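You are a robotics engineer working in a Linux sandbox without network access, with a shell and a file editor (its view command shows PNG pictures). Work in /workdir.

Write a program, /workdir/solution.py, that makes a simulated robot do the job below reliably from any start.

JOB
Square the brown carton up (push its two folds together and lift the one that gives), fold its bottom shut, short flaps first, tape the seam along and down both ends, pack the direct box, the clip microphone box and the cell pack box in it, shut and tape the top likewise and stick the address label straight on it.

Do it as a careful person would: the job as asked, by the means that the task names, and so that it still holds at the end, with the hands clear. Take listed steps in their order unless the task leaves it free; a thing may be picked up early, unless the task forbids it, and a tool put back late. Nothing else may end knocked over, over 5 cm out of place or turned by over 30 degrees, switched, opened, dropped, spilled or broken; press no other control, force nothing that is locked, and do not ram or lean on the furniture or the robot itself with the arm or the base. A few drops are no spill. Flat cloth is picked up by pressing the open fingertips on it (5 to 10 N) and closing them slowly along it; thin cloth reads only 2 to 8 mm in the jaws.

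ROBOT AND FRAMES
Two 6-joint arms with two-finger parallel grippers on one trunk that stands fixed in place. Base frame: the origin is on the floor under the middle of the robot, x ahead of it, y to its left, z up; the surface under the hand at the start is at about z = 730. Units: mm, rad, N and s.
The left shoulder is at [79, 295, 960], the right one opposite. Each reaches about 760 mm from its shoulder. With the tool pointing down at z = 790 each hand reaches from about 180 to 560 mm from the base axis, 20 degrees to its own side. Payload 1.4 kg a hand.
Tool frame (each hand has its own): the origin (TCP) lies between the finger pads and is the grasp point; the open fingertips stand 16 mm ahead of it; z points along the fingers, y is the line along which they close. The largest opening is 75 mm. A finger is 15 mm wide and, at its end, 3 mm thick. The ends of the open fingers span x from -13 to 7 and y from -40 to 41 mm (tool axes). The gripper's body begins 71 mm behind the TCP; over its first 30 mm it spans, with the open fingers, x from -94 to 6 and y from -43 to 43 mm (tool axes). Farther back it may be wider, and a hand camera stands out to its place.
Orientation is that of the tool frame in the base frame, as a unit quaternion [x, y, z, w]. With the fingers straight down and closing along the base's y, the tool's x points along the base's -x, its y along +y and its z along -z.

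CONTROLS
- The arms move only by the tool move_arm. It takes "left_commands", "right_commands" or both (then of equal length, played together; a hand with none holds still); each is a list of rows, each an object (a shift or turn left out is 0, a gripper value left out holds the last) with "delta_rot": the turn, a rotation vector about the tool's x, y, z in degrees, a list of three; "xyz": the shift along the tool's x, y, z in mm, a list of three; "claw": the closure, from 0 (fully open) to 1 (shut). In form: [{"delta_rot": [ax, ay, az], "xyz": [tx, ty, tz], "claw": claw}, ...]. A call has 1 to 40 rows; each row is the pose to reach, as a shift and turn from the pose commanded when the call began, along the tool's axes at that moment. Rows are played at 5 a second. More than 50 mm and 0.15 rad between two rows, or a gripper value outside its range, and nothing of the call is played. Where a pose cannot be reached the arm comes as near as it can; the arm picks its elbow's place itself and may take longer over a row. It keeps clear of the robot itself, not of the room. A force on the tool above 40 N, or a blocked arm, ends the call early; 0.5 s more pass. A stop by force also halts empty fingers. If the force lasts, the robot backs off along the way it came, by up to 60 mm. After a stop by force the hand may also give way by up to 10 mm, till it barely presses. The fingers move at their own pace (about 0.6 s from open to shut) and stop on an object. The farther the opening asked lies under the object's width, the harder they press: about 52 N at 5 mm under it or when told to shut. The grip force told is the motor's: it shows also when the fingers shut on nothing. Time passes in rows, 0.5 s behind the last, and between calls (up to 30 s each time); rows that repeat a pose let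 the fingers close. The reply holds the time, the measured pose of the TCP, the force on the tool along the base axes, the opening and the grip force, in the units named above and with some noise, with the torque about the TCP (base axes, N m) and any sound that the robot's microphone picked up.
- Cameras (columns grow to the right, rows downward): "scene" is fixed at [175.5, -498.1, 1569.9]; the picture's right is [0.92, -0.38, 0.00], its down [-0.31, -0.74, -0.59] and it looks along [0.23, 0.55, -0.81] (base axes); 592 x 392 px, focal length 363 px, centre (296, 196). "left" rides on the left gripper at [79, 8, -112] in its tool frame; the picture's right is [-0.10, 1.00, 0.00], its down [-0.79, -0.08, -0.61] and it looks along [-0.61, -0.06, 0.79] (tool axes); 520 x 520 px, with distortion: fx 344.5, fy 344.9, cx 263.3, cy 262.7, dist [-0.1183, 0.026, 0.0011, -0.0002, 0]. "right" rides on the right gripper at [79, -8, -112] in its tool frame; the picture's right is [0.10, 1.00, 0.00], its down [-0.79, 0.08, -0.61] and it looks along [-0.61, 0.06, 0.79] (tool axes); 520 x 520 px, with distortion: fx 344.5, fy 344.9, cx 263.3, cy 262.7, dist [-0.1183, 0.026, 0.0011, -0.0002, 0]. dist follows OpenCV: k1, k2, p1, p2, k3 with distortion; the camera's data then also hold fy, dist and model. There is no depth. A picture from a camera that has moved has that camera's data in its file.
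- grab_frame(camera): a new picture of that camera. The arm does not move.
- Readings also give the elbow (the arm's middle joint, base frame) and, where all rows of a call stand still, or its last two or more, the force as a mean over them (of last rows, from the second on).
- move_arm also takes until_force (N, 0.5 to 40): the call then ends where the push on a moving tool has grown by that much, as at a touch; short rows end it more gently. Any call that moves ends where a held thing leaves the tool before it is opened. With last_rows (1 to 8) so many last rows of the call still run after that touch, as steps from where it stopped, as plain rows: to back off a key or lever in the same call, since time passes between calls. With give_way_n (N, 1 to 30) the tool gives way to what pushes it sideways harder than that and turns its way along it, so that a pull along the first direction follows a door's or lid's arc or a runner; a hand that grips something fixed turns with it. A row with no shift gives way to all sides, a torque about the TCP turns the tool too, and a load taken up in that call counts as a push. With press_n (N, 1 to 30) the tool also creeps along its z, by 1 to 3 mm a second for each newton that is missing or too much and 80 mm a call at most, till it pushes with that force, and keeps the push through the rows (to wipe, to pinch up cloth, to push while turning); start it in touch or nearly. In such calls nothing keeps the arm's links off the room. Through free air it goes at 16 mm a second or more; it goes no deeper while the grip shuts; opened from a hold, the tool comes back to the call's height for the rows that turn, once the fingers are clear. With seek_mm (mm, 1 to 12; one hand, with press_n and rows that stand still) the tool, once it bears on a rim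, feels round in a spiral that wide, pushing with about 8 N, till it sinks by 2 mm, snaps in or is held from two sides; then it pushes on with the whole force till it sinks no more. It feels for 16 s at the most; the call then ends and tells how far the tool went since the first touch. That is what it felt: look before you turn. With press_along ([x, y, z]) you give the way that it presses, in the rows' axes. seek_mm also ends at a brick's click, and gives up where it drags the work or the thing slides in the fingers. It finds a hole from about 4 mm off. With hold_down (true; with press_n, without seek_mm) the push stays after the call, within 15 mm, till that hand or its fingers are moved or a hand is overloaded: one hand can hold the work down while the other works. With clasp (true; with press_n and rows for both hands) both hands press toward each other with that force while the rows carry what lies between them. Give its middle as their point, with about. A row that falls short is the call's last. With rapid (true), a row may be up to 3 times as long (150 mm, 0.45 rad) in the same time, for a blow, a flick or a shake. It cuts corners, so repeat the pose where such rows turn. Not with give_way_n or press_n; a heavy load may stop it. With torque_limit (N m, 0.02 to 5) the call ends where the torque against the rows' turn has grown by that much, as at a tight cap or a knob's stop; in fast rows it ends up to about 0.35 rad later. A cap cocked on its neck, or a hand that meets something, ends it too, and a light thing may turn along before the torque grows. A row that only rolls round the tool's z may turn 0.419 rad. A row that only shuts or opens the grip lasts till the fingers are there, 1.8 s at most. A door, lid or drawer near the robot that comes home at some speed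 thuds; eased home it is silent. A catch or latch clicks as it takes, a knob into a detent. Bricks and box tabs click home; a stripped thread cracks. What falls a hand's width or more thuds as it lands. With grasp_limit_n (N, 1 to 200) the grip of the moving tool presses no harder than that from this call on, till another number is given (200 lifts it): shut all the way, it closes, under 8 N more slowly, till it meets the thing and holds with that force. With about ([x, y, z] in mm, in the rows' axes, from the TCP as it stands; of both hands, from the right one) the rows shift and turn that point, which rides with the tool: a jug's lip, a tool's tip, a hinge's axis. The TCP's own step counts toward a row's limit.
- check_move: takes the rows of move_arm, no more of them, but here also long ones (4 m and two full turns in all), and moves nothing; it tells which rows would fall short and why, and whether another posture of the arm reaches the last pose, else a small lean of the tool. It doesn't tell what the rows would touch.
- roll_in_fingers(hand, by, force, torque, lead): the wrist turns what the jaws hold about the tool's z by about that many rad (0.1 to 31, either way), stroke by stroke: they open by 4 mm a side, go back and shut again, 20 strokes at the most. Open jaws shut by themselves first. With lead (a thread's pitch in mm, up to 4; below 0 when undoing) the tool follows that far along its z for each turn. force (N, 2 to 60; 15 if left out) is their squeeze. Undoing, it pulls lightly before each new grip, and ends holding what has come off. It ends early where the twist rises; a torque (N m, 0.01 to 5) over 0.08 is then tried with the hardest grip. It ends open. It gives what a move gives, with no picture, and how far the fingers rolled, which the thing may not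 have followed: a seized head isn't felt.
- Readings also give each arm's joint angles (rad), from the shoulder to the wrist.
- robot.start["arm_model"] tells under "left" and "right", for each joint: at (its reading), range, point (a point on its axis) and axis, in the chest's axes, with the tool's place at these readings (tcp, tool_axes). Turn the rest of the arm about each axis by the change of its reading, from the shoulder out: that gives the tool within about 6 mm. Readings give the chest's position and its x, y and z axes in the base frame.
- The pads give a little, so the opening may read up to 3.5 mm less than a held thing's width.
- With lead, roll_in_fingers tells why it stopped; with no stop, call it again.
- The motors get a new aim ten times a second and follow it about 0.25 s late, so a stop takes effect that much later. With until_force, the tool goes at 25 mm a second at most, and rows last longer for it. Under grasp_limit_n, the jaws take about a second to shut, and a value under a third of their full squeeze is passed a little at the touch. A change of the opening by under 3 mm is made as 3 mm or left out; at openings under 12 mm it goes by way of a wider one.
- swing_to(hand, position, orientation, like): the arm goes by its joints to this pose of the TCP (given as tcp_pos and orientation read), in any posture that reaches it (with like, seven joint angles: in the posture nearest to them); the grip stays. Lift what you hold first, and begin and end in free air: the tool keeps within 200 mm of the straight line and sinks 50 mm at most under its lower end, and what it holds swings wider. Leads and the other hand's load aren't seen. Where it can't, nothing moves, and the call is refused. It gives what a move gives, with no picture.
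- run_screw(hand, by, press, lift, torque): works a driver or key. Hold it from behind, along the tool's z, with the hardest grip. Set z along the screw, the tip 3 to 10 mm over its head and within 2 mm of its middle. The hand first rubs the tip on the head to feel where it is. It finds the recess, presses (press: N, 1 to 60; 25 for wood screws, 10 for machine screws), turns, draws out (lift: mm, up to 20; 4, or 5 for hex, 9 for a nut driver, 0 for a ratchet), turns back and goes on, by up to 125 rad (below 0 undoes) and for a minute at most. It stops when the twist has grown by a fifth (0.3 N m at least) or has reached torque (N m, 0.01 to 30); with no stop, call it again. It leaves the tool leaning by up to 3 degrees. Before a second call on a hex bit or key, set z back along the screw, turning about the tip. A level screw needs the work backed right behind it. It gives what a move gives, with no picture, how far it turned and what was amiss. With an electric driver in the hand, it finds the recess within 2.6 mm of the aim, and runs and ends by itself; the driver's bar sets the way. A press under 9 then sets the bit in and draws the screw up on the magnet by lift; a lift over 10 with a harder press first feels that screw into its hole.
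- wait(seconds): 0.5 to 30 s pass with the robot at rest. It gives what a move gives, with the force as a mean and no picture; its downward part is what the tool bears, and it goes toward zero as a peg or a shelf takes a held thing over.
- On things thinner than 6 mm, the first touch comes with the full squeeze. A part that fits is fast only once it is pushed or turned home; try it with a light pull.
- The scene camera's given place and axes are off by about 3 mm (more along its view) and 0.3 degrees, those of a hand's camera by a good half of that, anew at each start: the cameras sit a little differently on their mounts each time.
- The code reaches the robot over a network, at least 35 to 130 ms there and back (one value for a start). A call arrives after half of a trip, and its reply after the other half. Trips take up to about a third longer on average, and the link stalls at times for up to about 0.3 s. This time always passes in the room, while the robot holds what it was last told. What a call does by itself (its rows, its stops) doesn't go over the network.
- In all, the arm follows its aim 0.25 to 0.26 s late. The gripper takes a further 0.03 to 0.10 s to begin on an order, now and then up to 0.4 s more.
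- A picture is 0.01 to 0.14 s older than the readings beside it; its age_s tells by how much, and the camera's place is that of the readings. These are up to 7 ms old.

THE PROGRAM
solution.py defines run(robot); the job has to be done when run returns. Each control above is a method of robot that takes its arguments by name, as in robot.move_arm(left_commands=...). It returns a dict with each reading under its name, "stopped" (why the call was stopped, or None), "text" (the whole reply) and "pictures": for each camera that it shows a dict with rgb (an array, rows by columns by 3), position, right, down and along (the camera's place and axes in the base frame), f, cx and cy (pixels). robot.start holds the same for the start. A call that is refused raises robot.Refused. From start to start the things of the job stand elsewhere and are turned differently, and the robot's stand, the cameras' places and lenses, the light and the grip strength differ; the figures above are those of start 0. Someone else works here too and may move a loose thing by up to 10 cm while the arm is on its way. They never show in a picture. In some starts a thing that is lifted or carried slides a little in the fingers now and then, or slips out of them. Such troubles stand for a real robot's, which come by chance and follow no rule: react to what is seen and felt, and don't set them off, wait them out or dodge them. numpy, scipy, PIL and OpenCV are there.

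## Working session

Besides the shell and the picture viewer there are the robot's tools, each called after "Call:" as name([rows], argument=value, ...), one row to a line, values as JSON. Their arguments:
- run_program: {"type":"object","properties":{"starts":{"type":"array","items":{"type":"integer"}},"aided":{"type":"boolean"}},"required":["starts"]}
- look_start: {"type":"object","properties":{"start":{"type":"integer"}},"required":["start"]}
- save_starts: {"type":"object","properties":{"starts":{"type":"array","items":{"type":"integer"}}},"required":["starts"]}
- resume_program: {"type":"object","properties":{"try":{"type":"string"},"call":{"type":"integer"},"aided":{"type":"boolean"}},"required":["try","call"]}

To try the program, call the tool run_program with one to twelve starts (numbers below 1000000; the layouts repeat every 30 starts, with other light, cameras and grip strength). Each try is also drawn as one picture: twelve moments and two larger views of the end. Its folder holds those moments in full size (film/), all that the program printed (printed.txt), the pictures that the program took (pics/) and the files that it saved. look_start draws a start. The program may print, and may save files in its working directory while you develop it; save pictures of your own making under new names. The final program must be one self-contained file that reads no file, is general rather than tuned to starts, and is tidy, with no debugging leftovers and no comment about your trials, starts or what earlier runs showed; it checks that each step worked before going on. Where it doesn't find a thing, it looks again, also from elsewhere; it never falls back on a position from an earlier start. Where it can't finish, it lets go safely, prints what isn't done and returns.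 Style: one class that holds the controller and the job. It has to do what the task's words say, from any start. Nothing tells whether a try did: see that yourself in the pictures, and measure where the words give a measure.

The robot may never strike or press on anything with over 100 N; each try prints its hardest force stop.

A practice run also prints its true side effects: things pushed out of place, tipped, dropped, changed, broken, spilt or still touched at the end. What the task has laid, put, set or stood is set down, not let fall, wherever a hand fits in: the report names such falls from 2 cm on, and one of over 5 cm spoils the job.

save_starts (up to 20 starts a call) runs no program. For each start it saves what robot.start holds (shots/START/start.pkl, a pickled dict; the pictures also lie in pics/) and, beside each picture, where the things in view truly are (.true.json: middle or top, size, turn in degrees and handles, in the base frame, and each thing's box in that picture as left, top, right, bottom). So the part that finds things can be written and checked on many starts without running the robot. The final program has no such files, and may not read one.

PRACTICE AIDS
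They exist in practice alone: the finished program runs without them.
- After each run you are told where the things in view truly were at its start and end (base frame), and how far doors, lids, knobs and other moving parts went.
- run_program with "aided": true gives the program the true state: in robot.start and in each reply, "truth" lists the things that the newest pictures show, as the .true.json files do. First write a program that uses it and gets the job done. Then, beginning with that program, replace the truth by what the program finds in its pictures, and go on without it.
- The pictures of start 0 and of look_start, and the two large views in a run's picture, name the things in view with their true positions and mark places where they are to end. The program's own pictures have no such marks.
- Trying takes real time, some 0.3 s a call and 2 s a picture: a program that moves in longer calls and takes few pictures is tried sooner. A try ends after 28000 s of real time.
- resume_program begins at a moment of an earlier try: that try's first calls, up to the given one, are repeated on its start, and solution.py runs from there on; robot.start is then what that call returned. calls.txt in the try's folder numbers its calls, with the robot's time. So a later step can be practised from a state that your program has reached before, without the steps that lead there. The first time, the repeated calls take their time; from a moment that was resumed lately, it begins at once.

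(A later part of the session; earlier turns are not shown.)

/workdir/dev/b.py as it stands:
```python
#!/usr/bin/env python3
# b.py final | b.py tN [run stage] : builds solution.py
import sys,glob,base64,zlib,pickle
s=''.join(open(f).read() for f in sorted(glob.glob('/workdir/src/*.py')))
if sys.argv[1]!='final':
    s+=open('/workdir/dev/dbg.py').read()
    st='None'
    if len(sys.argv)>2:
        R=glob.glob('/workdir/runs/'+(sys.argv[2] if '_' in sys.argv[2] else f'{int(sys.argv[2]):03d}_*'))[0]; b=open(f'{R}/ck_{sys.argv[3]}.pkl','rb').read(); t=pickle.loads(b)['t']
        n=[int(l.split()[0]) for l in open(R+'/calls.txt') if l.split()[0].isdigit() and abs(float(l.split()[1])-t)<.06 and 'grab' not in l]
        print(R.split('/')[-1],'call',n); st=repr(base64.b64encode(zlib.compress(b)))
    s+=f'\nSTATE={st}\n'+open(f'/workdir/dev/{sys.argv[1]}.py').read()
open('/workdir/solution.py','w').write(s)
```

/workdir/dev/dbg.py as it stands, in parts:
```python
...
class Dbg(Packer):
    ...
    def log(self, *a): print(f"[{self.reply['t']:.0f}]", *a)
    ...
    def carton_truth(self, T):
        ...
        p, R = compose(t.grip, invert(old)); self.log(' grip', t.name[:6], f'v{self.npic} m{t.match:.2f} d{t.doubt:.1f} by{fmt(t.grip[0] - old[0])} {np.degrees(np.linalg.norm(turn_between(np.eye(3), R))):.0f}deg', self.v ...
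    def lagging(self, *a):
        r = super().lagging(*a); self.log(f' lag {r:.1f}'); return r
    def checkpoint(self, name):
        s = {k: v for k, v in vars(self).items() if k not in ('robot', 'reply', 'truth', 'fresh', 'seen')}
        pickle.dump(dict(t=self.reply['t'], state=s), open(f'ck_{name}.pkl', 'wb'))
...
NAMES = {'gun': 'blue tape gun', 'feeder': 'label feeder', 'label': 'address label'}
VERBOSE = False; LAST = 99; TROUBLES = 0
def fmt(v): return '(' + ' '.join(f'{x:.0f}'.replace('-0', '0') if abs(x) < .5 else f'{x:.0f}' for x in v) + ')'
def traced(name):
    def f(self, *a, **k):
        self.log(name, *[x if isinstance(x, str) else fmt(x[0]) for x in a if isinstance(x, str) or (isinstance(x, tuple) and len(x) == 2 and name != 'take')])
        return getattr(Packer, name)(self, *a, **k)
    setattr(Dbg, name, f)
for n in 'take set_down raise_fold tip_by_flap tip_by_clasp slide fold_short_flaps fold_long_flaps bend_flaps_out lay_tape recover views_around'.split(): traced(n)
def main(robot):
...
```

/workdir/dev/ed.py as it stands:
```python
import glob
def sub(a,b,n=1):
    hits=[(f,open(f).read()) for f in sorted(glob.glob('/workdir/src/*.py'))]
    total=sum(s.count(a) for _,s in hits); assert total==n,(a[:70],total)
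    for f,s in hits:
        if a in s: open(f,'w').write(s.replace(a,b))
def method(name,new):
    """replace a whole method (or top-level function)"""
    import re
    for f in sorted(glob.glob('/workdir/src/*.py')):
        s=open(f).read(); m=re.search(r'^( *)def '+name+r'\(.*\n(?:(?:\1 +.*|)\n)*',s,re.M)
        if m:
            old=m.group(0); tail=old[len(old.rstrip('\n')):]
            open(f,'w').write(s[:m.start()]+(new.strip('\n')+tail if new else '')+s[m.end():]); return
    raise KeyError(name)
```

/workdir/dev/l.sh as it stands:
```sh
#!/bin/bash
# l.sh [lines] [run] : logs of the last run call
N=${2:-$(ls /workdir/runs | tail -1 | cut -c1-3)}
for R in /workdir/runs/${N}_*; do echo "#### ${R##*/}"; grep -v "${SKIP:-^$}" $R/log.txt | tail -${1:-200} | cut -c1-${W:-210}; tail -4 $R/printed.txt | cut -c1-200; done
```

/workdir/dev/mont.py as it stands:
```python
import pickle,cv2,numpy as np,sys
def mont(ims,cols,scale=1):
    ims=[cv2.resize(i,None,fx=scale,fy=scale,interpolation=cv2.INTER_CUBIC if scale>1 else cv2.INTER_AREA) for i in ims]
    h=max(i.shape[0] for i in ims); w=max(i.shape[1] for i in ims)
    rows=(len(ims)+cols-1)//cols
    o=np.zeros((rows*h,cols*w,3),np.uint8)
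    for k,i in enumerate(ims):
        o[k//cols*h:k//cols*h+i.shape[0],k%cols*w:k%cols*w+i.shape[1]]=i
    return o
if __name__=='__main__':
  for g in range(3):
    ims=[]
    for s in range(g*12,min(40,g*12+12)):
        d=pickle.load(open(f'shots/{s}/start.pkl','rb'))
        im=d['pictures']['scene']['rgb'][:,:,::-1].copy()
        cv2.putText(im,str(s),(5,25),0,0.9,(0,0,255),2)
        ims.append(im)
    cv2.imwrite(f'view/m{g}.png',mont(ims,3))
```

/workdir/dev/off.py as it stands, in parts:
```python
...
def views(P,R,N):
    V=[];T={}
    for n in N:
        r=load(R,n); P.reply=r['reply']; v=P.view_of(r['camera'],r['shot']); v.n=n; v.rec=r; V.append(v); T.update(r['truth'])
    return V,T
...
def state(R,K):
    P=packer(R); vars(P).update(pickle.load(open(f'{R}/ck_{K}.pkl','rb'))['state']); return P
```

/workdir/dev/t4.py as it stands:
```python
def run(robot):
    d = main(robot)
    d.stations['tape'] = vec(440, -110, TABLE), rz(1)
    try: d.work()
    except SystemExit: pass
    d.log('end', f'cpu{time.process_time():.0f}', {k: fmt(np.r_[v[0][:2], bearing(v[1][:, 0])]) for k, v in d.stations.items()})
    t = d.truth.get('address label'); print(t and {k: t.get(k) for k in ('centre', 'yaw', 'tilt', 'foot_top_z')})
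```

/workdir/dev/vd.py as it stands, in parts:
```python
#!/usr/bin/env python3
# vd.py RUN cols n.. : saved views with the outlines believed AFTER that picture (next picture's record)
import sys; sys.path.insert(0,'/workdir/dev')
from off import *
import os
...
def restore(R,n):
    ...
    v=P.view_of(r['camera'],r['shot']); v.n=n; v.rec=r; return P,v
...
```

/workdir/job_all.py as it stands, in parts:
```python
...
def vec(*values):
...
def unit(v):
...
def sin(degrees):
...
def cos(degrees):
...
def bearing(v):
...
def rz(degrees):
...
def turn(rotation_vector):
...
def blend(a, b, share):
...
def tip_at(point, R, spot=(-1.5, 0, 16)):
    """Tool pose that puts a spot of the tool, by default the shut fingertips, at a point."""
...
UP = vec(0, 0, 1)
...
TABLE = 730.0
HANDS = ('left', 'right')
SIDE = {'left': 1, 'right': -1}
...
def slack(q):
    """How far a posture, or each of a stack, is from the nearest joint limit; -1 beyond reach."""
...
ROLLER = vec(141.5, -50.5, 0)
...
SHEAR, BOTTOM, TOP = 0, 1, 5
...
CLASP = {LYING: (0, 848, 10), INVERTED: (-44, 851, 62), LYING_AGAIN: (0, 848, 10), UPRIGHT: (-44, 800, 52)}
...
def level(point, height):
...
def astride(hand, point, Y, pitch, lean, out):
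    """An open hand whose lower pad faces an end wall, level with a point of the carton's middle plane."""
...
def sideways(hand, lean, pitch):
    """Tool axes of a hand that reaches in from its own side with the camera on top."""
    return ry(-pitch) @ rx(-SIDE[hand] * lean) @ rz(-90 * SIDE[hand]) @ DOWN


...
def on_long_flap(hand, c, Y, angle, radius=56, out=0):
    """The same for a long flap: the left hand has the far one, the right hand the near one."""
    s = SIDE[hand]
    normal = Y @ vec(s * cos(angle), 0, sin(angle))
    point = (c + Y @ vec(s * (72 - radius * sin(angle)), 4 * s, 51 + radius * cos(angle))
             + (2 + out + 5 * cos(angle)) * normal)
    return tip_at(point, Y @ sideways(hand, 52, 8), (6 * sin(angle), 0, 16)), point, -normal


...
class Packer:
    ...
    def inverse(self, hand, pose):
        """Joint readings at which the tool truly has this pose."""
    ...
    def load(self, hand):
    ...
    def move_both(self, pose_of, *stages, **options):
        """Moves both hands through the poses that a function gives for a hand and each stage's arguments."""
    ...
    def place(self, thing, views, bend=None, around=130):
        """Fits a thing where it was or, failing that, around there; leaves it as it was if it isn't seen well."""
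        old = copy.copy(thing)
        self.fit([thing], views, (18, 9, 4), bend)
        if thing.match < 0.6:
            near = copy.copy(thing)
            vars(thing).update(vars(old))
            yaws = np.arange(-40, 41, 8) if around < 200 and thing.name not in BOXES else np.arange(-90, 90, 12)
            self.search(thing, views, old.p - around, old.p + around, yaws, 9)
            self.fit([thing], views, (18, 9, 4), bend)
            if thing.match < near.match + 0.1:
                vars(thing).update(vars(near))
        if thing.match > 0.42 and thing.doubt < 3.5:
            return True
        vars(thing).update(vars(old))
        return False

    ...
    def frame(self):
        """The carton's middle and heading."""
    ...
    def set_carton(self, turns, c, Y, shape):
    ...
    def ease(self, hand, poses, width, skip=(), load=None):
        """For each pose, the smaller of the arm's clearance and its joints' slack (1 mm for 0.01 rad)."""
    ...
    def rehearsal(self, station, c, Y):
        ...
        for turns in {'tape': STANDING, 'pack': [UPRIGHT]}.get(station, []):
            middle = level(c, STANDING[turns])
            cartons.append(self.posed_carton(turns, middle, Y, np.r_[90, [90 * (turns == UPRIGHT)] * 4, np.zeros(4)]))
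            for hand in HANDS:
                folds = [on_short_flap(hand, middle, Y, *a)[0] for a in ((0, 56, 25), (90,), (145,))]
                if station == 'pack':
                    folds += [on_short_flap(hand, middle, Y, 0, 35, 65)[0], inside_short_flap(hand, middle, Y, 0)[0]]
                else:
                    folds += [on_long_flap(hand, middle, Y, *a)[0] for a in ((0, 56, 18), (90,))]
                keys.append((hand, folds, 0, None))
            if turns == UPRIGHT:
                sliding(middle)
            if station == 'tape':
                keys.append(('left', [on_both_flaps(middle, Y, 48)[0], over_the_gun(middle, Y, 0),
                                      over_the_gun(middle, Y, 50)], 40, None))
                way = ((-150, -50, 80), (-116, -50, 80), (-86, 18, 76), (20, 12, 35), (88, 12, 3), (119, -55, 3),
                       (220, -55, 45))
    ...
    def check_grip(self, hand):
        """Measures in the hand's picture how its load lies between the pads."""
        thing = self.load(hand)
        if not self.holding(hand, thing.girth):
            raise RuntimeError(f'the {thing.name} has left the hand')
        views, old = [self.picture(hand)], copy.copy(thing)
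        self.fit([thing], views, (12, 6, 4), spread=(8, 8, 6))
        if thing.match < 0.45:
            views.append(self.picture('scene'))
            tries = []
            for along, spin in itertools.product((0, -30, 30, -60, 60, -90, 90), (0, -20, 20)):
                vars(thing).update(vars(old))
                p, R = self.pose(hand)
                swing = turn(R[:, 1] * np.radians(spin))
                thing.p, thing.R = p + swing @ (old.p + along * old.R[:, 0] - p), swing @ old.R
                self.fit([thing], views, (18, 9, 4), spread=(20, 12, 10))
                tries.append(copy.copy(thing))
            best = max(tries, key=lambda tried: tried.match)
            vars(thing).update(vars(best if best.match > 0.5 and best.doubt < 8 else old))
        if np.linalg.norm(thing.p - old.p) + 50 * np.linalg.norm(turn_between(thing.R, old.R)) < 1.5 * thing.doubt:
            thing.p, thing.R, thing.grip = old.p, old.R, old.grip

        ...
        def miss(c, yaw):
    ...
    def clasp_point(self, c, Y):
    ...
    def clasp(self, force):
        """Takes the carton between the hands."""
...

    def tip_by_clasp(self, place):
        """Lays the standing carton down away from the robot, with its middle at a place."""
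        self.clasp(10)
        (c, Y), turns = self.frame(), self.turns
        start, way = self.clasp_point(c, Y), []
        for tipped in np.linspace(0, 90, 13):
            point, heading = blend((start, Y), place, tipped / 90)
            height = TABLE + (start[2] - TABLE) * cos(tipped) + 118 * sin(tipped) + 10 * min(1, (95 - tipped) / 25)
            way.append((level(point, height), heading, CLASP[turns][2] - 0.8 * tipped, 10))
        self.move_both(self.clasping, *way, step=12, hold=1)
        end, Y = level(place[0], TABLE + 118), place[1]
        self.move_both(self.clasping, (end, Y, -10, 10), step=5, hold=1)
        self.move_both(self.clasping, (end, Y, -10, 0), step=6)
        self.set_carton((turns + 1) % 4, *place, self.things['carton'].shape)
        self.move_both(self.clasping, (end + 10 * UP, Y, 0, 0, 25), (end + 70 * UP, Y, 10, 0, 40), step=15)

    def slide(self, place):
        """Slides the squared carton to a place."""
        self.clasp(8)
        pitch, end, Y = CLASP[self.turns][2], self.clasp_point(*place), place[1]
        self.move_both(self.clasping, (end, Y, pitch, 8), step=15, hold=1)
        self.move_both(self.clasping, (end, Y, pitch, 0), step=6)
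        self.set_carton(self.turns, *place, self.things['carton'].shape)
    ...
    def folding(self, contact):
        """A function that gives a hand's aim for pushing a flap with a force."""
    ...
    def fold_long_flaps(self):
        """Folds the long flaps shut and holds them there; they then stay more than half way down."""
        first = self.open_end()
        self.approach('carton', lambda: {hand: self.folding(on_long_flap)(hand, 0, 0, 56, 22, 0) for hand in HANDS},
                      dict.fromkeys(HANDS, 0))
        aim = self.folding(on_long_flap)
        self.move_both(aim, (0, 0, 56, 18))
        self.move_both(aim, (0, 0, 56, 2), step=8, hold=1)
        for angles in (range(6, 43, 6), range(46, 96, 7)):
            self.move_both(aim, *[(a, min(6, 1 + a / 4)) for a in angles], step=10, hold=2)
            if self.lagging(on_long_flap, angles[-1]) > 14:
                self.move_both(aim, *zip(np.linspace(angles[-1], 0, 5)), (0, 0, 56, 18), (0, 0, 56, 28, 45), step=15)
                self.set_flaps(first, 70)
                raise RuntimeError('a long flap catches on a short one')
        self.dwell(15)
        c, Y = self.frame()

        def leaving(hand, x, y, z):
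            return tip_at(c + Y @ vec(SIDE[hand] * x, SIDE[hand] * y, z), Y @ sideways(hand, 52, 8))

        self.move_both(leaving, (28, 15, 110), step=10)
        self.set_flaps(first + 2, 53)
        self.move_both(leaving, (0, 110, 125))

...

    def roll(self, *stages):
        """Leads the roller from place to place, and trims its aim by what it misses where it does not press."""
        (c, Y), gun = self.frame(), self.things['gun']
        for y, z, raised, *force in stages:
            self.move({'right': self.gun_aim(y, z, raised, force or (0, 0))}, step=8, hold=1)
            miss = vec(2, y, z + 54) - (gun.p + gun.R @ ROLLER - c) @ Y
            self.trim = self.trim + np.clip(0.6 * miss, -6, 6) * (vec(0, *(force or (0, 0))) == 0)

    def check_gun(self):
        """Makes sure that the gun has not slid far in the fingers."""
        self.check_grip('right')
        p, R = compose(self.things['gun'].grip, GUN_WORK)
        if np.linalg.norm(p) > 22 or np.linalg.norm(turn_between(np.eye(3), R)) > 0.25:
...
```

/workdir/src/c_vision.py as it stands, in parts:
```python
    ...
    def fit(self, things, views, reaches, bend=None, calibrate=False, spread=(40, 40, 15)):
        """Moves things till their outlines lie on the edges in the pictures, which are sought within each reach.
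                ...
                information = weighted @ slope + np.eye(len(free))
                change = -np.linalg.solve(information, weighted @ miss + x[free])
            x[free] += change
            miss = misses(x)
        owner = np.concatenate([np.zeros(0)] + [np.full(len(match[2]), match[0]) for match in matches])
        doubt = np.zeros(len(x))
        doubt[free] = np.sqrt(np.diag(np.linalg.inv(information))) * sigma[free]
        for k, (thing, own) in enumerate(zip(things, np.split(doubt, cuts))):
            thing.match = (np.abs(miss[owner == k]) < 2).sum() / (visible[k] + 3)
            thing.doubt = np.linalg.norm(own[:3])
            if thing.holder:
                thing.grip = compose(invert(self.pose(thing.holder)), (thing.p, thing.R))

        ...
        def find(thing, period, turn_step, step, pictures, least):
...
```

```bash
cd /workdir/dev && export OMP_NUM_THREADS=1 OPENBLAS_NUM_THREADS=1 && cat > o11.py <<'E'
from off import *
R='/workdir/runs/074_start46'; P=state(R,3); r=load(R,61); P.things=r['things']; P.reply=r['reply']; c,Y=P.frame(); print(c)
def lf(hand, c, Y, angle, radius, out, y, lean, pitch):
    s = SIDE[hand]; normal = Y @ vec(s * cos(angle), 0, sin(angle))
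    point = (c + Y @ vec(s * (72 - radius * sin(angle)), 4 * s+y, 51 + radius * cos(angle)) + (2 + out + 5 * cos(angle)) * normal)
    return tip_at(point, Y @ sideways(hand, lean, pitch), (6 * sin(angle), 0, 16))
for y,lean,pitch in ((0,52,8),(12,52,8),(12,52,18),(12,52,28),(12,60,8),(12,60,20)):
  o=f'{y} {lean} {pitch} '
  for h in HANDS:
    ps=[lf(h,c,Y,0,56,o_,y,lean,pitch) for o_ in (2,20,35)]+[lf(h,c+25*UP,Y,0,56,25,y,lean,pitch)]
    q=P.inverse(h,(np.array([p for p,_ in ps]),np.array([r for _,r in ps])))
    o+=f' {h[0]} slack{(100*slack(q)).round()} ease{P.ease(h,ps,0).round()}'
  print(o)
E
python3 o11.py
```

```text
[ 438.8 -117.9  851. ]
0 52 8  l slack[  38.    6. -100. -100.] ease[  -6.    6. -100. -100.] r slack[49. 50. 50. 50.] ease[-2. 15. 28. 27.]
12 52 8  l slack[  46.   22. -100. -100.] ease[  -6.    8. -100. -100.] r slack[51. 52. 52. 52.] ease[-2. 15. 28. 27.]
12 52 18  l slack[77. 63. 50. 46.] ease[-7.  3. 14. 25.] r slack[56. 57. 58. 57.] ease[ 0. 18. 33. 27.]
12 52 28  l slack[92. 89. 80. 78.] ease[-4. -2.  7. 22.] r slack[62. 60. 56. 64.] ease[ 2. 20. 35. 28.]
12 60 8  l slack[62. 56. 39. 37.] ease[-7.  5. 17. 26.] r slack[35. 35. 36. 36.] ease[-3. 12. 26. 26.]
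12 60 20  l slack[72. 70. 69. 70.] ease[-7. -1.  8. 23.] r slack[39. 40. 41. 40.] ease[-0. 18. 31. 26.]
```

```bash
cd /workdir/dev && export OMP_NUM_THREADS=1 OPENBLAS_NUM_THREADS=1 && python3 - <<'E'
from ed import *
sub("point = (c + Y @ vec(s * (72 - radius * sin(angle)), 4 * s, 51 + radius * cos(angle))","point = (c + Y @ vec(s * (72 - radius * sin(angle)), 8 + 4 * s, 51 + radius * cos(angle))")
sub("return tip_at(point, Y @ sideways(hand, 52, 8), (6 * sin(angle), 0, 16)), point, -normal","R = Y @ sideways(hand, np.interp(angle, (0, 40), (58, 52)), 8)\n    return tip_at(point, R, (6 * sin(angle), 0, 16)), point, -normal")
sub("self.folding(on_long_flap)(hand, 0, 0, 56, 22, 0)","self.folding(on_long_flap)(hand, 0, 0, 56, 30, 25)")
sub("(0, 0, 56, 18), (0, 0, 56, 28, 45), step=15)","(0, 0, 56, 18), (0, 0, 56, 30, 25), step=15)")
sub("folds += [on_long_flap(hand, middle, Y, *a)[0] for a in ((0, 56, 18), (90,))]","folds += [on_long_flap(hand, middle, Y, *a)[0] for a in ((0, 80, 30), (90,))]")
sub("Tool axes of a hand that reaches in from its own side with the camera on top.","Tool axes of a hand that reaches in from its own side with the camera underneath.")
sub("thing.match = (np.abs(miss[owner == k]) < 2).sum()","thing.match = (np.abs(miss[owner == k]) < (3 if thing.holder else 2)).sum()")
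sub("self.fit([thing], views, (12, 6, 4), spread=(8, 8, 6))","self.fit([thing], views, (12, 6, 4), spread=(1, 8, 0.5) if thing.name == 'gun' else (8, 8, 6))")
s=open('dbg.py').read()
s=s.replace("    def lagging(self, *a):","""    def roll(self, *stages):
        for st in stages:
            n = len(self.sounds); super().roll(st)
            if not ROLL: continue
            (c, Y), g = self.frame(), self.things['gun']; T = {t['name']: t for t in self.reply.get('truth', [])}; o = ''
            p, R, s = self.carton_truth(T); t = T.get('blue tape gun')
            if t and p is not None:
                a = unit(np.array(t['centre']) - t['handles'][0]); b = g.R @ unit(vec(93.5, 17.8, 0))
                r = t['centre'] + turn(np.cross(b, a)) @ g.R @ ROLLER; Yt = rz(bearing(R[:, 0]) - 90)
                o = f'true{fmt((r - p) @ Yt - 54 * UP)} C{fmt(p)}y{bearing(Yt[:, 0]):.0f} {s[s.find(" ") + 1:]}'
            self.log('  roll', st[:2], fmt((g.p + g.R @ ROLLER - c) @ Y - 54 * UP), o, ''.join(self.sounds[n:])[:30])
    def lagging(self, *a):""").replace("VERBOSE = False;","VERBOSE = False; ROLL = False;")
open('dbg.py','w').write(s)
E
grep -n "plane = " ../src/c_vision.py; python3 -c "
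import numpy as np; print(np.roll(np.array([[0,1,2]]),1,1))"
```

```text
125:                plane = np.roll(self.pose(thing.holder)[1], 1, 1) if thing.holder else np.eye(3)
[[2 0 1]]
```

```bash
cd /workdir/dev && python3 - <<'E'
from ed import *
sub("self.fit([thing], views, (18, 9, 4), spread=(20, 12, 10))","self.fit([thing], views, (18, 9, 4), spread=(12, 20, 10))")
s=open('dbg.py').read()
s=s.replace("        self.log(name, *[x if","        if name in 'tape tip_by_flap tip_by_clasp pack_box fold_short_flaps fold_long_flaps'.split(): self.checkpoint(f\"t{self.reply['t']:.0f}\")\n        self.log(name, *[x if")
s=s.replace("bend_flaps_out lay_tape recover","bend_flaps_out tape pack_box lay_tape recover")
open('dbg.py','w').write(s)
s=open('t4.py').read()
open('t4.py','w').write('ROLL = True\n'+s)
E
cd .. && python3 dev/b.py t4 070_start46 3
```

```text
070_start46 call [160]
```

Call:
resume_program(try="070_start46", call=160, aided=true)

```text
start 46: the program ran to its end; ended at 548 s after 121 calls; force stops 1, the hardest at 42 N; side effects: post is still touched; post right is still touched; post left is still touched; picture: runs/075_start46/film.png
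truly, at the start (base frame, mm): brown carton middle [438.0, -86.0, 732.0], turned -90.0 degrees; direct box middle [439.0, 210.0, 748.0], turned 133.0 degrees; brown carton inside top [393.0, -86.0, 803.0], turned -90.0 degrees; clip microphone box middle [405.0, 83.0, 746.0], turned -1.0 degrees; cell pack box middle [526.0, 56.0, 745.0], turned -176.0 degrees; address label middle [621.0, 104.0, 805.0], turned -90.0 degrees; brown carton back bottom flap middle [352.0, -226.0, 741.0], turned to 0.0 degrees (shut 90.0, open 0.0); brown carton front bottom flap middle [352.0, -86.0, 732.0], turned to 0.0 degrees (shut 90.0, open 0.0); brown carton back wall middle [438.0, -226.0, 741.0], turned to 178.0 degrees (shut 90.0, open 0.0); brown carton left bottom flap middle [356.0, -56.0, 738.0], turned to 0.0 degrees (shut 90.0, open 0.0); brown carton left wall middle [438.0, -56.0, 738.0], turned to 2.0 degrees (shut 90.0, open 0.0); brown carton back top flap middle [524.0, -226.0, 741.0], turned to 0.0 degrees (shut 90.0, open 0.0); brown carton front top flap middle [524.0, -86.0, 732.0], turned to 0.0 degrees (shut 90.0, open 0.0); brown carton left top flap middle [520.0, -56.0, 738.0], turned to 0.0 degrees (shut 90.0, open 0.0); blue tape gun middle [462.0, -472.0, 759.0], turned 10.0 degrees; label feeder middle [659.0, 104.0, 767.0], turned -90.0 degrees
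truly, at the end (base frame, mm): brown carton middle [454.0, -110.0, 911.0], turned -87.0 degrees; direct box middle [327.0, 380.0, 748.0], turned -180.0 degrees; brown carton inside top [536.0, -105.0, 890.0], turned -87.0 degrees; clip microphone box middle [475.0, 381.0, 746.0], turned 0.0 degrees; cell pack box middle [295.0, 290.0, 745.0], turned -90.0 degrees; address label middle [621.0, 104.0, 805.0], turned -90.0 degrees; brown carton left wall middle [498.0, -8.0, 859.0], turned to 87.2 degrees (shut 90.0, open 0.0); brown carton right wall middle [510.0, -212.0, 859.0], turned to 87.2 degrees (shut 90.0, open 0.0); brown carton left bottom flap middle [533.0, -42.0, 893.0], turned to 90.0 degrees (shut 90.0, open 0.0); brown carton right bottom flap middle [542.0, -174.0, 890.0], turned to 90.0 degrees (shut 90.0, open 0.0); brown carton front bottom flap middle [515.0, -106.0, 920.0], turned to 90.3 degrees (shut 90.0, open 0.0); brown carton right top flap middle [450.0, -215.0, 803.0], turned to 0.5 degrees (shut 90.0, open 0.0); brown carton left top flap middle [438.0, -12.0, 803.0], turned to -0.1 degrees (shut 90.0, open 0.0); brown carton front top flap middle [392.0, -113.0, 852.0], turned to 0.0 degrees (shut 90.0, open 0.0); brown carton back bottom flap middle [565.0, -110.0, 868.0], turned to 90.2 degrees (shut 90.0, open 0.0); brown carton back wall middle [553.0, -110.0, 807.0], turned to 92.8 degrees (shut 90.0, open 0.0)
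truly, parts that move: brown carton back bottom flap turns from 90 (shut) to 0 (open) degrees: 0 at the start, -1 to 90.3 on the way, 90.2 at the end; brown carton front bottom flap turns from 90 (shut) to 0 (open) degrees: 0 at the start, -0.9 to 90.4 on the way, 90.3 at the end; brown carton back wall turns from 90 (shut) to 0 (open) degrees: 178 at the start, 87.9 to 178 on the way, 92.8 at the end; brown carton left bottom flap turns from 90 (shut) to 0 (open) degrees: 0 at the start, 0 to 147.7 on the way, 90 at the end; brown carton left wall turns from 90 (shut) to 0 (open) degrees: 2 at the start, 2 to 92.1 on the way, 87.2 at the end; brown carton back top flap turns from 90 (shut) to 0 (open) degrees: 0 at the start, 0 to 8.1 on the way, 8.1 at the end; brown carton front top flap turns from 90 (shut) to 0 (open) degrees: 0 at the start, 0 to 1.3 on the way, 0 at the end; brown carton left top flap turns from 90 (shut) to 0 (open) degrees: 0 at the start, -0.6 to 1.3 on the way, -0.1 at the end
```

```bash
cd /workdir && bash dev/l.sh | tail -n +10
```

```text
[361]  see carton s58,l59,r60 ok m0.61 d0.5 (442 -116 851) y1 s91 e(-10 -2 0)(0 0 -1) a88 b90/89/-1/-0 t1/0/1/1
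[361] fold_long_flaps
[366]  see carton s61,l62,r63 ok m0.63 d1.1 (443 -116 851) y4 s91 e(-8 -2 0)(0 0 2) a88 b90/89/-1/-0 t?/?/1/1
[372]  lag 0.1
[375]  lag 1.2
[394] tape
[398] take right gun
[413]  grip gun v66 m0.92 d1.1 by(2 0 0) 0deg (456 -529 817) e(-8 1 1)
[419]  grip gun v67 m0.63 d1.5 by(0 0 0) 0deg (458 -316 1031) e(-8 1 1)
[424]  see carton s68,l69 ok m0.65 d0.8 (443 -115 851) y6 s91 e(-10 -2 0)(0 0 0) a87 b90/90/53/53 t?/?/1/0
[428] lay_tape
[430]  grip gun v70 m0.68 d1.3 by(0 0 0) 0deg (463 -276 1000) e(-8 1 1)
[431]   roll (-130, -50) (0 -128 -52) true(-3 -131 -54) C(452 -113 851)y7 b90/90/90/90 t?/?/1/? 
[432]   roll (-122, -50) (1 -121 -51) true(-1 -124 -52) C(452 -113 851)y7 b90/90/90/90 t?/?/1/? 
[433]   roll (-116, -50) (1 -108 -50) true(0 -115 -52) C(453 -113 851)y7 b90/90/90/90 t?/?/1/? rip
[435]   roll (-116, -25) (1 -109 -26) true(-1 -115 -29) C(453 -113 851)y7 b90/90/90/90 t?/?/1/? 
[436]   roll (-116, -4) (2 -109 -5) true(-1 -115 -8) C(453 -113 851)y7 b90/90/90/90 t?/?/1/? rip
[438]   roll (-116, -2) (2 -112 -2) true(-1 -115 -4) C(453 -113 851)y7 b90/90/90/90 t?/?/1/? 
[439]   roll (-116, 8) (3 -116 9) true(1 -119 8) C(453 -113 851)y7 b90/90/90/90 t?/?/1/? 
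[440]   roll (-106, 20) (3 -106 21) true(1 -110 20) C(453 -113 851)y7 b90/90/90/90 t?/?/1/? 
[442]   roll (-86, 18) (1 -84 17) true(-1 -89 15) C(453 -113 851)y7 b90/90/90/90 t?/?/1/? 
[443]   roll (-86, 18) (2 -85 18) true(1 -86 17) C(453 -113 851)y7 b90/90/90/90 t?/?/1/? 
[443]  grip gun v71 m0.68 d1.3 by(0 0 0) 0deg (457 -214 1073) e(-8 0 2)
[444]   roll (-86, 12) (1 -81 11) true(0 -84 10) C(453 -113 851)y7 b90/90/90/90 t?/?/1/? 
[446]   roll (-84, 12) (2 -79 10) true(1 -82 10) C(453 -113 851)y7 b90/90/90/90 t?/?/1/? rip
[447]   roll (-80, 12) (0 -77 9) true(1 -81 11) C(453 -113 851)y7 b90/90/90/90 t?/?/1/? 
[448]   roll (-60, 12) (2 -61 9) true(1 -67 11) C(453 -113 851)y7 b90/90/90/90 t?/?/0/? rip
[450]   roll (-40, 12) (2 -43 9) true(1 -48 11) C(453 -113 851)y7 b90/90/90/90 t?/?/0/? rip
[461]   roll (-10, 12) (3 -10 9) true(4 -14 9) C(453 -113 851)y7 b90/90/90/90 t?/?/0/? rip, rip
[464]   roll (20, 12) (4 20 9) true(4 15 9) C(453 -113 851)y7 b90/90/90/90 t?/?/0/? rip, rip
[467]   roll (50, 12) (4 50 7) true(5 43 10) C(453 -113 851)y7 b90/90/90/90 t?/?/0/? rip
[469]   roll (75, 12) (3 74 7) true(4 68 8) C(453 -113 851)y7 b90/90/90/90 t?/?/0/? rip
[470]   roll (88, 12) (3 87 7) true(5 80 11) C(453 -113 851)y7 b90/90/90/90 t?/?/0/? rip
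[481]  grip gun v72 m0.87 d1.3 by(0 0 0) 0deg (421 109 973) e(-10 3 -2)
[482]   roll (94, 13) (4 96 12) true(7 90 13) C(453 -113 851)y7 b90/90/90/90 t?/?/0/? 
[483]   roll (108, 14) (3 110 13) true(5 104 14) C(453 -113 851)y7 b90/90/90/90 t?/?/0/? 
[484]   roll (119, 6) (1 117 9) true(3 113 8) C(453 -113 851)y7 b90/90/90/90 t?/?/0/? 
[486]   roll (120, -12) (2 120 -10) true(5 117 -8) C(453 -113 851)y7 b90/90/90/90 t?/?/0/? 
[487]   roll (116, -12) (3 118 -12) true(4 116 -12) C(453 -113 852)y7 b90/90/90/90 t?/?/0/? rip
[488]   roll (116, -14) (-1 114 -12) true(4 116 -10) C(452 -116 851)y8 b90/90/90/90 t?/?/-0/? 
[490]   roll (116, -25) (1 114 -22) true(6 116 -21) C(452 -116 851)y8 b90/90/90/90 t?/?/-0/? 
[491]   roll (116, -40) (0 114 -39) true(7 116 -37) C(452 -117 851)y9 b90/90/90/90 t?/?/-0/? rip
[492]   roll (116, -55) (1 114 -54) true(8 116 -52) C(452 -117 851)y9 b90/90/90/90 t?/?/-0/? rip
[494]   roll (119, -55) (4 118 -58) true(10 117 -57) C(452 -117 851)y9 b90/90/90/90 t?/?/-0/? 
[503]   roll (126, -55) (4 126 -57) true(13 124 -58) C(449 -115 851)y8 b90/90/90/90 t?/?/0/? 
[505]   roll (145, -55) (1 146 -58) true(10 145 -59) C(449 -115 851)y8 b90/90/90/90 t?/?/0/? 
[507]   roll (170, -55) (1 170 -56) true(10 170 -58) C(449 -115 851)y8 b90/90/90/90 t?/?/0/? 
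[509]   roll (195, -55) (3 197 -53) true(16 193 -53) C(449 -115 851)y8 b90/90/90/90 t?/?/0/? 
[510]   roll (220, -55) (2 221 -54) true(17 216 -53) C(450 -115 851)y8 b90/90/90/90 t?/?/0/? snap
[510] set_down right (450 -530 759)
[518]  grip gun v73 m0.92 d1.1 by(0 0 0) 0deg (450 -529 807) e(-8 2 2)
[524]  see carton s76 ok m0.93 d1.5 (441 -116 851) y7 s91 e(-9 -2 0)(0 0 -1) a87 b?/90/?/? t?/?/?/?
[524] == 4 turn the carton upright cpu3
[524] tip_by_clasp (455 -110 730)
[535]  see carton s77,l78,r79 ok m0.57 d1.0 (433 -115 851) y5 s91 e(-16 -1 0)(0 0 -3) a87 b90/90/90/90 t1/0/0/1
[546] STOP stopped in row 23 (right hand): the force on the tool passed its limit at 42 N (the readings are from after the stop); the commanded pose is now the m ['turn_to', 'f', 'tip_by_clasp', 'move_both', 'm
[548] TROUBLE a move was stopped: stopped in row 23 (right hand): the force on the tool passed its limit at 42 N (the readings are from after the stop); the commanded pose is now the measured one ['<lambda>', '
[548] end cpu4 {'tape': '(440 -110 1)', 'pack': '(420 39 0)', 'square': '(429 -157 0)'}
{'centre': [621.0, 104.0, 805.0], 'yaw': -90.0, 'tilt': 0, 'foot_top_z': [804.0, 806.0]}
```

```bash
cd /workdir/dev && export OMP_NUM_THREADS=1 OPENBLAS_NUM_THREADS=1 && cat e30.py | tail -22 | cut -c1-250; grep -n "def strad" -A4 base.py e30.py | cut -c1-220; python3 vd.py 075_start46 3 77 78 79 80; python3 -c "
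from vv import load
r=load('/workdir/runs/075_start46',80); print({k:v for k,v in r['reply'].items() if 'tcp' in k or 'force' in k or 'joint a' in k})"
```

```text
def run(robot):
    d=Dev(robot); c,Y=stand(d); yaw=np.degrees(np.arctan2(Y[1,0],Y[0,0])); F=10
    def S(p,pit,F,out=0,yaw=0):
        o={}
        for h in SIDE:
            n=rz(yaw)@A(0,-SIDE[h],0); o[h]=push(h,strad(h,p,pit,45,104+out-.35*F,yaw),(p-n*104,n*F+A(0,0,.05*F)))
        return o
    p0=c+Y@A(-44,0,0); p1=A(455,-100,0)
    d.jgo(**S(p0+A(-6,0,100),62,0,18,yaw),claw={'left':0,'right':0}); d.go(**S(p0+A(-4,0,0),62,0,15,yaw)); d.go(**S(p0,62,0,3,yaw),step=10); d.snap('s',('scene','left','right')); d.go(**S(p0,62,F,0,yaw),step=6,hold=1); d.snap('a')
    L=[]
    for a in np.linspace(0,90,13):
        t=np.radians(a); p=p0+(p1-p0)*a/90; p[2]=730+121*np.cos(t)+118*np.sin(t)+10*min(1,(95-a)/25)
        L.append(S(p,62-a*.8,F,0,yaw*(1-a/90)))
    for k in(0,4,8):
        d.path(**{h:[l[h] for l in L[k:k+5]] for h in SIDE},step=12,hold=1); d.snap(f'f{k}')
        if abs(carton(d)[1][2,2])>.97: return
    p[2]=730+118; d.go(**S(p,-10,F),step=5,hold=1); d.snap('g'); d.go(**S(p,-10,0,0),step=6); d.go(**S(p+A(0,0,10),0,0,25),step=10); d.go(**S(p+A(0,0,70),10,0,40)); d.snap('b',hands=())
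base.py:263:def strad(h,c,pitch,lean,half=104,yaw=0,w=75):
base.py-264-    s=SIDE[h]; R=rz(yaw)@ry(-pitch)@rx(-s*lean)@DOWN
base.py-265-    return tip(c+rz(yaw)@A(0,s*half,0),R,(-1.5,s*w/2,16))
base.py-266-def yawof(Y): return np.degrees(np.arctan2(Y[1,0],Y[0,0]))
base.py-267-def slide(d,c1,yaw1,z=812,F=8):
{'left_tcp_pos': [463.1, -28.8, 927.6], 'left_contact_force': [0.7, 2.7, 0.6], 'left_gripper_force': 1.3, 'left_joint angles': [0.415, 0.871, 0.0, 1.061, 0.834, 0.763, 0.627], 'right_tcp_pos': [466.8, -199.7, 921.7], 'right_contact_force': [2.9, -2.6, 4.2], 'right_gripper_force': 1.7, 'right_joint angles': [-0.051, 0.84, 0.0, 1.098, 1.321, 0.738, -0.091]}
```

View /workdir/view/a.png

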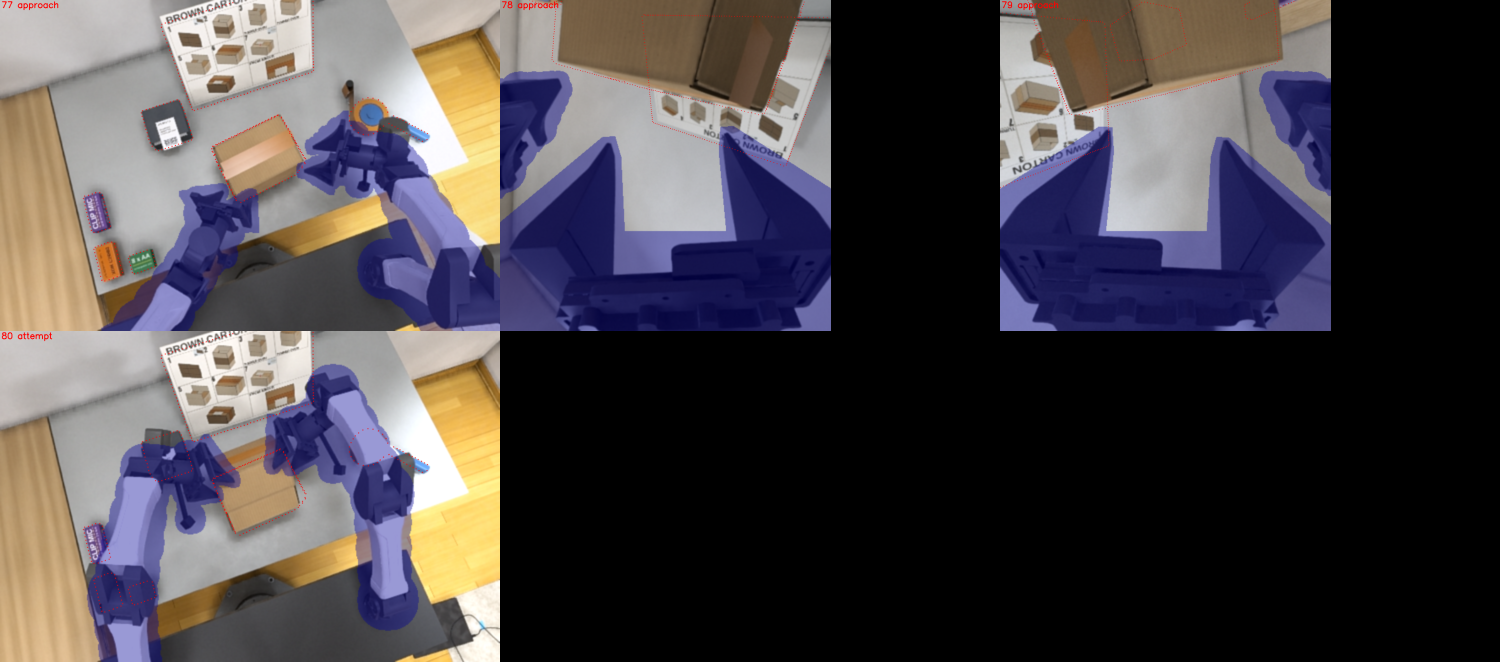

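```bash
cd /workdir/dev && export OMP_NUM_THREADS=1 OPENBLAS_NUM_THREADS=1 && python3 - <<'E'
from ed import *
sub("""        old = copy.copy(thing)
        self.fit([thing], views, (18, 9, 4), bend)
""","""        old = copy.copy(thing)
        if bend is None and thing.shape is not None and thing.shape[SHEAR] > 20:
            bend = [2.5] + [1.5] * 8
        self.fit([thing], views, (18, 9, 4), bend)
""")
method('tip_by_clasp','''
    def tip_by_clasp(self, place):
        """Lays the standing carton down away from the robot, with its middle at a place.

        The hands turn it most of the way in the air. It comes down while it goes forward, so that the table
        drags its lower edge the way it has to turn.
        """
        self.clasp(10)
        (c, Y), end = self.frame(), level(place[0], TABLE + 118)
        start, way = self.clasp_point(c, Y), []
        for tipped in np.linspace(0, 72, 13):
            point, heading = blend((start, Y), (end - 50 * place[1][:, 0], place[1]), tipped / 72)
            height = TABLE + (start[2] - TABLE) * cos(tipped) + 118 * sin(tipped) + min(18, 3 * tipped)
            way.append((level(point, height), heading, CLASP[self.turns][2] - tipped, 10))
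        Y = place[1]
        way += [(end + Y @ vec(x, 0, z), Y, -10, 10) for x, z in ((-30, 34), (-12, 14))]
        self.move_both(self.clasping, *way, step=12, hold=1)
        self.move_both(self.clasping, (end, Y, -10, 10), step=5, hold=1)
        self.move_both(self.clasping, (end, Y, -10, 0), step=6)
        self.set_carton((self.turns + 1) % 4, *place, self.things['carton'].shape)
        self.move_both(self.clasping, (end + 10 * UP, Y, 0, 0, 25), (end + 70 * UP, Y, 10, 0, 40), step=15)
''')
E
cat > o11.py <<'E'
from off import *
R='/workdir/runs/075_start46'; P=state(R,4)
for N in ((58,59,60),(61,62,63),(68,69),(77,78,79),(76,)):
    r=load(R,N[0]); P.things=r['things']; V,T=views(P,R,N); k=P.things['carton']; P.place(k,V); c=carton_truth(T)
    print(N,round(k.match,2),k.shape,c and (k.p-c[0],round(bearing(k.R[:,0])-bearing(c[1][:,0]),1),c[2]))
c,Y=P.frame()
for h in HANDS: print(P.ease(h,[astride(h,vec(x,-110,z),Y,p,44,0) for x,z,p in ((390,851,62),(395,915,30),(405,912,5),(405,898,-10),(425,882,-10),(455,848,-10))],75,['carton']))
E
python3 o11.py; cd ..; python3 dev/b.py t2 075 4
```

```text
(58, 59, 60) 0.64 [89.1 85.  85.  -0.1  1.6  0.4  1.2 -0.1  0.7] (array([-6.6, -0.5, -0.3]), np.float64(-0.2), 88.2)
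(61, 62, 63) 0.71 [87.2 85.  85.  -0.3 -0.3  0.4  1.2  0.9  0.8] (array([-8.3, -0.1, -0.2]), np.float64(1.2), 88.2)
(68, 69) 0.63 [90.3 85.  85.  53.2 53.3  0.3  1.2  1.1  0.8] (array([-9.6, -2. , -0.2]), np.float64(-0.4), 87.2)
(77, 78, 79) 0.66 [86.4 90.  90.  90.6 90.5  0.5  1.2  0.5  0.5] (array([-8.3,  0.1, -0.3]), np.float64(1.2), 87.2)
(76,) 0.95 [87.8 90.  90.  90.  89.9  0.3  1.2  0.1  0.5] (array([-8.7, -0.9,  0.1]), np.float64(-0.6), 87.2)
[43.4 53.6 53.6 53.6 53.6 53.6]
[29.9 49.7 37.8  9.7  7.9  4.6]
075_start46 call [266]
```

Call:
resume_program(try="075_start46", call=266, aided=true)

```text
start 46: the program ran to its end; ended at 1033 s after 281 calls; force stops 0; side effects: none; picture: runs/076_start46/film.png
truly, at the start (base frame, mm): brown carton middle [438.0, -86.0, 732.0], turned -90.0 degrees; direct box middle [439.0, 210.0, 748.0], turned 133.0 degrees; brown carton inside top [393.0, -86.0, 803.0], turned -90.0 degrees; clip microphone box middle [405.0, 83.0, 746.0], turned -1.0 degrees; cell pack box middle [526.0, 56.0, 745.0], turned -176.0 degrees; address label middle [621.0, 104.0, 805.0], turned -90.0 degrees; brown carton back bottom flap middle [352.0, -226.0, 741.0], turned to 0.0 degrees (shut 90.0, open 0.0); brown carton front bottom flap middle [352.0, -86.0, 732.0], turned to 0.0 degrees (shut 90.0, open 0.0); brown carton back wall middle [438.0, -226.0, 741.0], turned to 178.0 degrees (shut 90.0, open 0.0); brown carton left bottom flap middle [356.0, -56.0, 738.0], turned to 0.0 degrees (shut 90.0, open 0.0); brown carton left wall middle [438.0, -56.0, 738.0], turned to 2.0 degrees (shut 90.0, open 0.0); brown carton back top flap middle [524.0, -226.0, 741.0], turned to 0.0 degrees (shut 90.0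, open 0.0); brown carton front top flap middle [524.0, -86.0, 732.0], turned to 0.0 degrees (shut 90.0, open 0.0); brown carton left top flap middle [520.0, -56.0, 738.0], turned to 0.0 degrees (shut 90.0, open 0.0); blue tape gun middle [462.0, -472.0, 759.0], turned 10.0 degrees; label feeder middle [659.0, 104.0, 767.0], turned -90.0 degrees
truly, at the end (base frame, mm): brown carton middle [528.0, -102.0, 782.0], turned -89.0 degrees; address label middle [421.0, -111.0, 835.0], turned -179.0 degrees; blue tape gun middle [458.0, -470.0, 759.0], turned 10.0 degrees
truly, parts that move: brown carton back bottom flap turns from 90 (shut) to 0 (open) degrees: 0 at the start, -1 to 90.3 on the way, 90 at the end; brown carton front bottom flap turns from 90 (shut) to 0 (open) degrees: 0 at the start, -0.9 to 90.4 on the way, 90 at the end; brown carton back wall turns from 90 (shut) to 0 (open) degrees: 178 at the start, 87.9 to 178 on the way, 92.8 at the end; brown carton left bottom flap turns from 90 (shut) to 0 (open) degrees: 0 at the start, 0 to 147.7 on the way, 89.8 at the end; brown carton left wall turns from 90 (shut) to 0 (open) degrees: 2 at the start, 2 to 87.3 on the way, 87.2 at the end; brown carton back top flap turns from 90 (shut) to 0 (open) degrees: 0 at the start, 0 to 90.4 on the way, 90.3 at the end; brown carton front top flap turns from 90 (shut) to 0 (open) degrees: 0 at the start, -1.4 to 90.3 on the way, 90.2 at the end; brown carton left top flap turns from 90 (shut) to 0 (open) degrees: 0 at the start, -71 to 146.5 on the way, 90 at the end
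```

```bash
cd /workdir && bash dev/l.sh
```

```text
#### 076_start46
[524] == 4 turn the carton upright cpu0
[524] tip_by_clasp (455 -110 730)
[535]  see carton s77,l78,r79 ok m0.64 d1.0 (441 -114 851) y10 s87 e(-8 0 0)(0 0 1) a87 b90/90/90/90 t1/0/0/1
[552]  see carton s80,l81,r82 ok m0.89 d0.5 (451 -112 804) y1 s88 e(-10 1 1)(0 0 0) a87 b90/90/90/90 t1/0/-0/1
[552] tip_by_flap (440 -110 730)
[561]  see carton s83,r84 ok m0.94 d1.0 (453 -114 804) y1 s86 e(-8 -1 0)(0 0 0) a87 b90/?/90/90 t1/0/-0/1
[583]  see carton s85 ok m0.97 d1.4 (441 -105 783) y1 s87
[583] == 5 pack the boxes cpu2
[583]  see carton s86 ok m0.98 d1.4 (441 -105 783) y1 s87
[583]  see direct s86 NO m0.65 d1.3 (322 383 748) e(-5 3 -0) 1 tilt0
[583]  see cell p s86 NO m0.97 d1.4 (288 291 744) e(-7 1 -0) -0 tilt0
[583]  see carton s87 ok m0.97 d1.4 (441 -105 783) y1 s87
[583] slide (420 39 730)
[592]  see carton s88,l89,r90 ok m0.62 d1.1 (441 -105 783) y1 s89 e(-10 0 1)(0 0 0) a87 b90/90/?/90 t1/0/-1/1
[604]  see carton s91,l92,r93 ok m0.72 d1.2 (422 40 783) y-2 s85 e(-11 -1 1)(0 0 -2) a87 b90/90/?/90 t1/0/-1/1
[604] bend_flaps_out
[611]  see carton s94,l95,r96 ok m0.62 d1.0 (422 42 783) y-1 s85 e(-11 1 1)(0 0 -1) a87 b90/90/?/90 t1/0/-1/1
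[624]  see carton s97,l98 ok m0.81 d1.0 (423 42 783) y-1 s85 e(-9 -2 1)(0 0 0) a87 b90/?/90/90 t-35/-37/-1/1
[624] pack_box direct box
[624] take left direct box
[636]  grip direct v101 m0.94 d2.9 by(0 0 0) 0deg (321 380 808) e(-5 1 0)
[640]  see carton s102,l103 ok m0.84 d1.8 (424 41 783) y-2 s86 e(-8 -2 1)(0 0 0) a87 b90/90/90/90 t-35/-37/-1/1
[640]  grip direct v104 m0.79 d2.9 by(1 0 -4) 3deg (417 39 944) e(-6 2 1)
[659] pack_box clip microphone box
[659] take left clip microphone box
[672]  grip clip m v107 m0.90 d5.0 by(0 0 0) 0deg (470 379 806) e(-5 -2 0)
[676]  see carton s108,l109 ok m0.85 d1.6 (424 42 783) y-2 s87 e(-8 -1 1)(0 0 -1) a87 b90/90/90/90 t-35/-37/-1/1
[676]  grip clip m v110 m0.96 d5.2 by(0 0 0) 0deg (441 3 940) e(-6 -1 -1)
[686] pack_box cell pack box
[686] take left cell pack box
[701]  grip cell p v113 m0.94 d3.5 by(0 0 0) 0deg (290 290 805) e(-5 0 -1)
[708]  see carton s114,l115 ok m0.80 d0.9 (424 41 783) y-2 s86 e(-9 -2 1)(0 0 -1) a87 b90/?/90/90 t-35/-37/-1/1
[708]  grip cell p v116 m0.94 d5.2 by(0 0 0) 0deg (443 99 938) e(-5 -2 -1)
[718] == 6 shut and tape the top cpu6
[718] fold_short_flaps
[725]  see carton s117,l118,r119 ok m0.65 d0.5 (423 42 783) y-1 s88 e(-8 -1 1)(0 0 0) a87 b90/90/90/? t-35/-37/-1/1
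[754]  lag -4.2
[757]  see carton s120,l121,r122 ok m0.62 d0.7 (421 42 783) y-2 s87 e(-10 -1 1)(0 0 -1) a87 b90/90/90/90 t89/89/-1/0
[757] slide (440 -110 730)
[765]  see carton s123,l124,r125 ok m0.79 d1.1 (420 42 783) y-2 s85 e(-11 -1 1)(0 0 -1) a87 b?/?/90/90 t89/89/-1/0
[776]  see carton s126,l127,r128 ok m0.77 d1.0 (445 -106 783) y0 s85 e(-11 -1 1)(0 0 0) a87 b?/90/90/90 t89/89/-1/0
[776] fold_long_flaps
[784]  see carton s129,l130,r131 ok m0.59 d0.9 (447 -105 783) y1 s87 e(-9 0 1)(0 0 0) a87 b?/90/90/90 t89/89/-1/0
[790]  lag -1.1
[793]  lag -0.5
[812] tape
[817] take right gun
[833]  grip gun v134 m0.92 d1.1 by(0 0 0) 0deg (453 -534 818) e(-8 0 1)
[839]  grip gun v135 m0.50 d1.6 by(0 0 0) 0deg (453 -305 964) e(-8 2 4)
[844]  see carton s136,l137 ok m0.65 d0.8 (446 -108 783) y0 s84 e(-10 -3 1)(0 0 0) a87 b?/?/90/? t89/89/53/53
[848] lay_tape
[849]  grip gun v138 m0.53 d1.6 by(0 0 0) 0deg (448 -271 933) e(-8 1 3)
[863]  grip gun v139 m0.53 d1.3 by(0 0 0) 0deg (450 -209 1006) e(-7 -1 3)
[901]  grip gun v140 m0.52 d1.3 by(0 0 0) 0deg (445 117 904) e(-10 3 -2)
[930] set_down right (450 -530 759)
[939]  grip gun v141 m0.90 d1.1 by(0 0 0) 0deg (450 -532 808) e(-7 1 0)
[945]  see carton s144 ok m0.96 d1.3 (447 -105 783) y-0 s84 e(-9 1 1)(0 0 0) a87 b?/?/?/? t?/90/?/?
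[945] == 7 stick the label on cpu10
[969]  see carton s147,l148 ok m0.93 d1.2 (447 -106 783) y0 s86 e(-9 0 1)(0 0 0) a87 b?/?/?/? t90/90/90/90
[1009] == 8 put the tape gun back cpu11
[1009] take right gun
[1021]  grip gun v154 m0.61 d3.9 by(0 0 0) 0deg (446 -530 817) e(-11 -1 1)
[1021] set_down right (448 -469 759)
[1024]  grip gun v155 m0.48 d1.3 by(0 0 0) 0deg (448 -467 810) e(-10 3 1)
The carton is packed, shut, taped and labelled.
[1033] end cpu13 {'tape': '(440 -110 1)', 'pack': '(420 39 0)', 'square': '(429 -157 0)'}
{'centre': [421.0, -111.0, 835.0], 'yaw': -179.0, 'tilt': 0, 'foot_top_z': [834.0, 835.0]}
```

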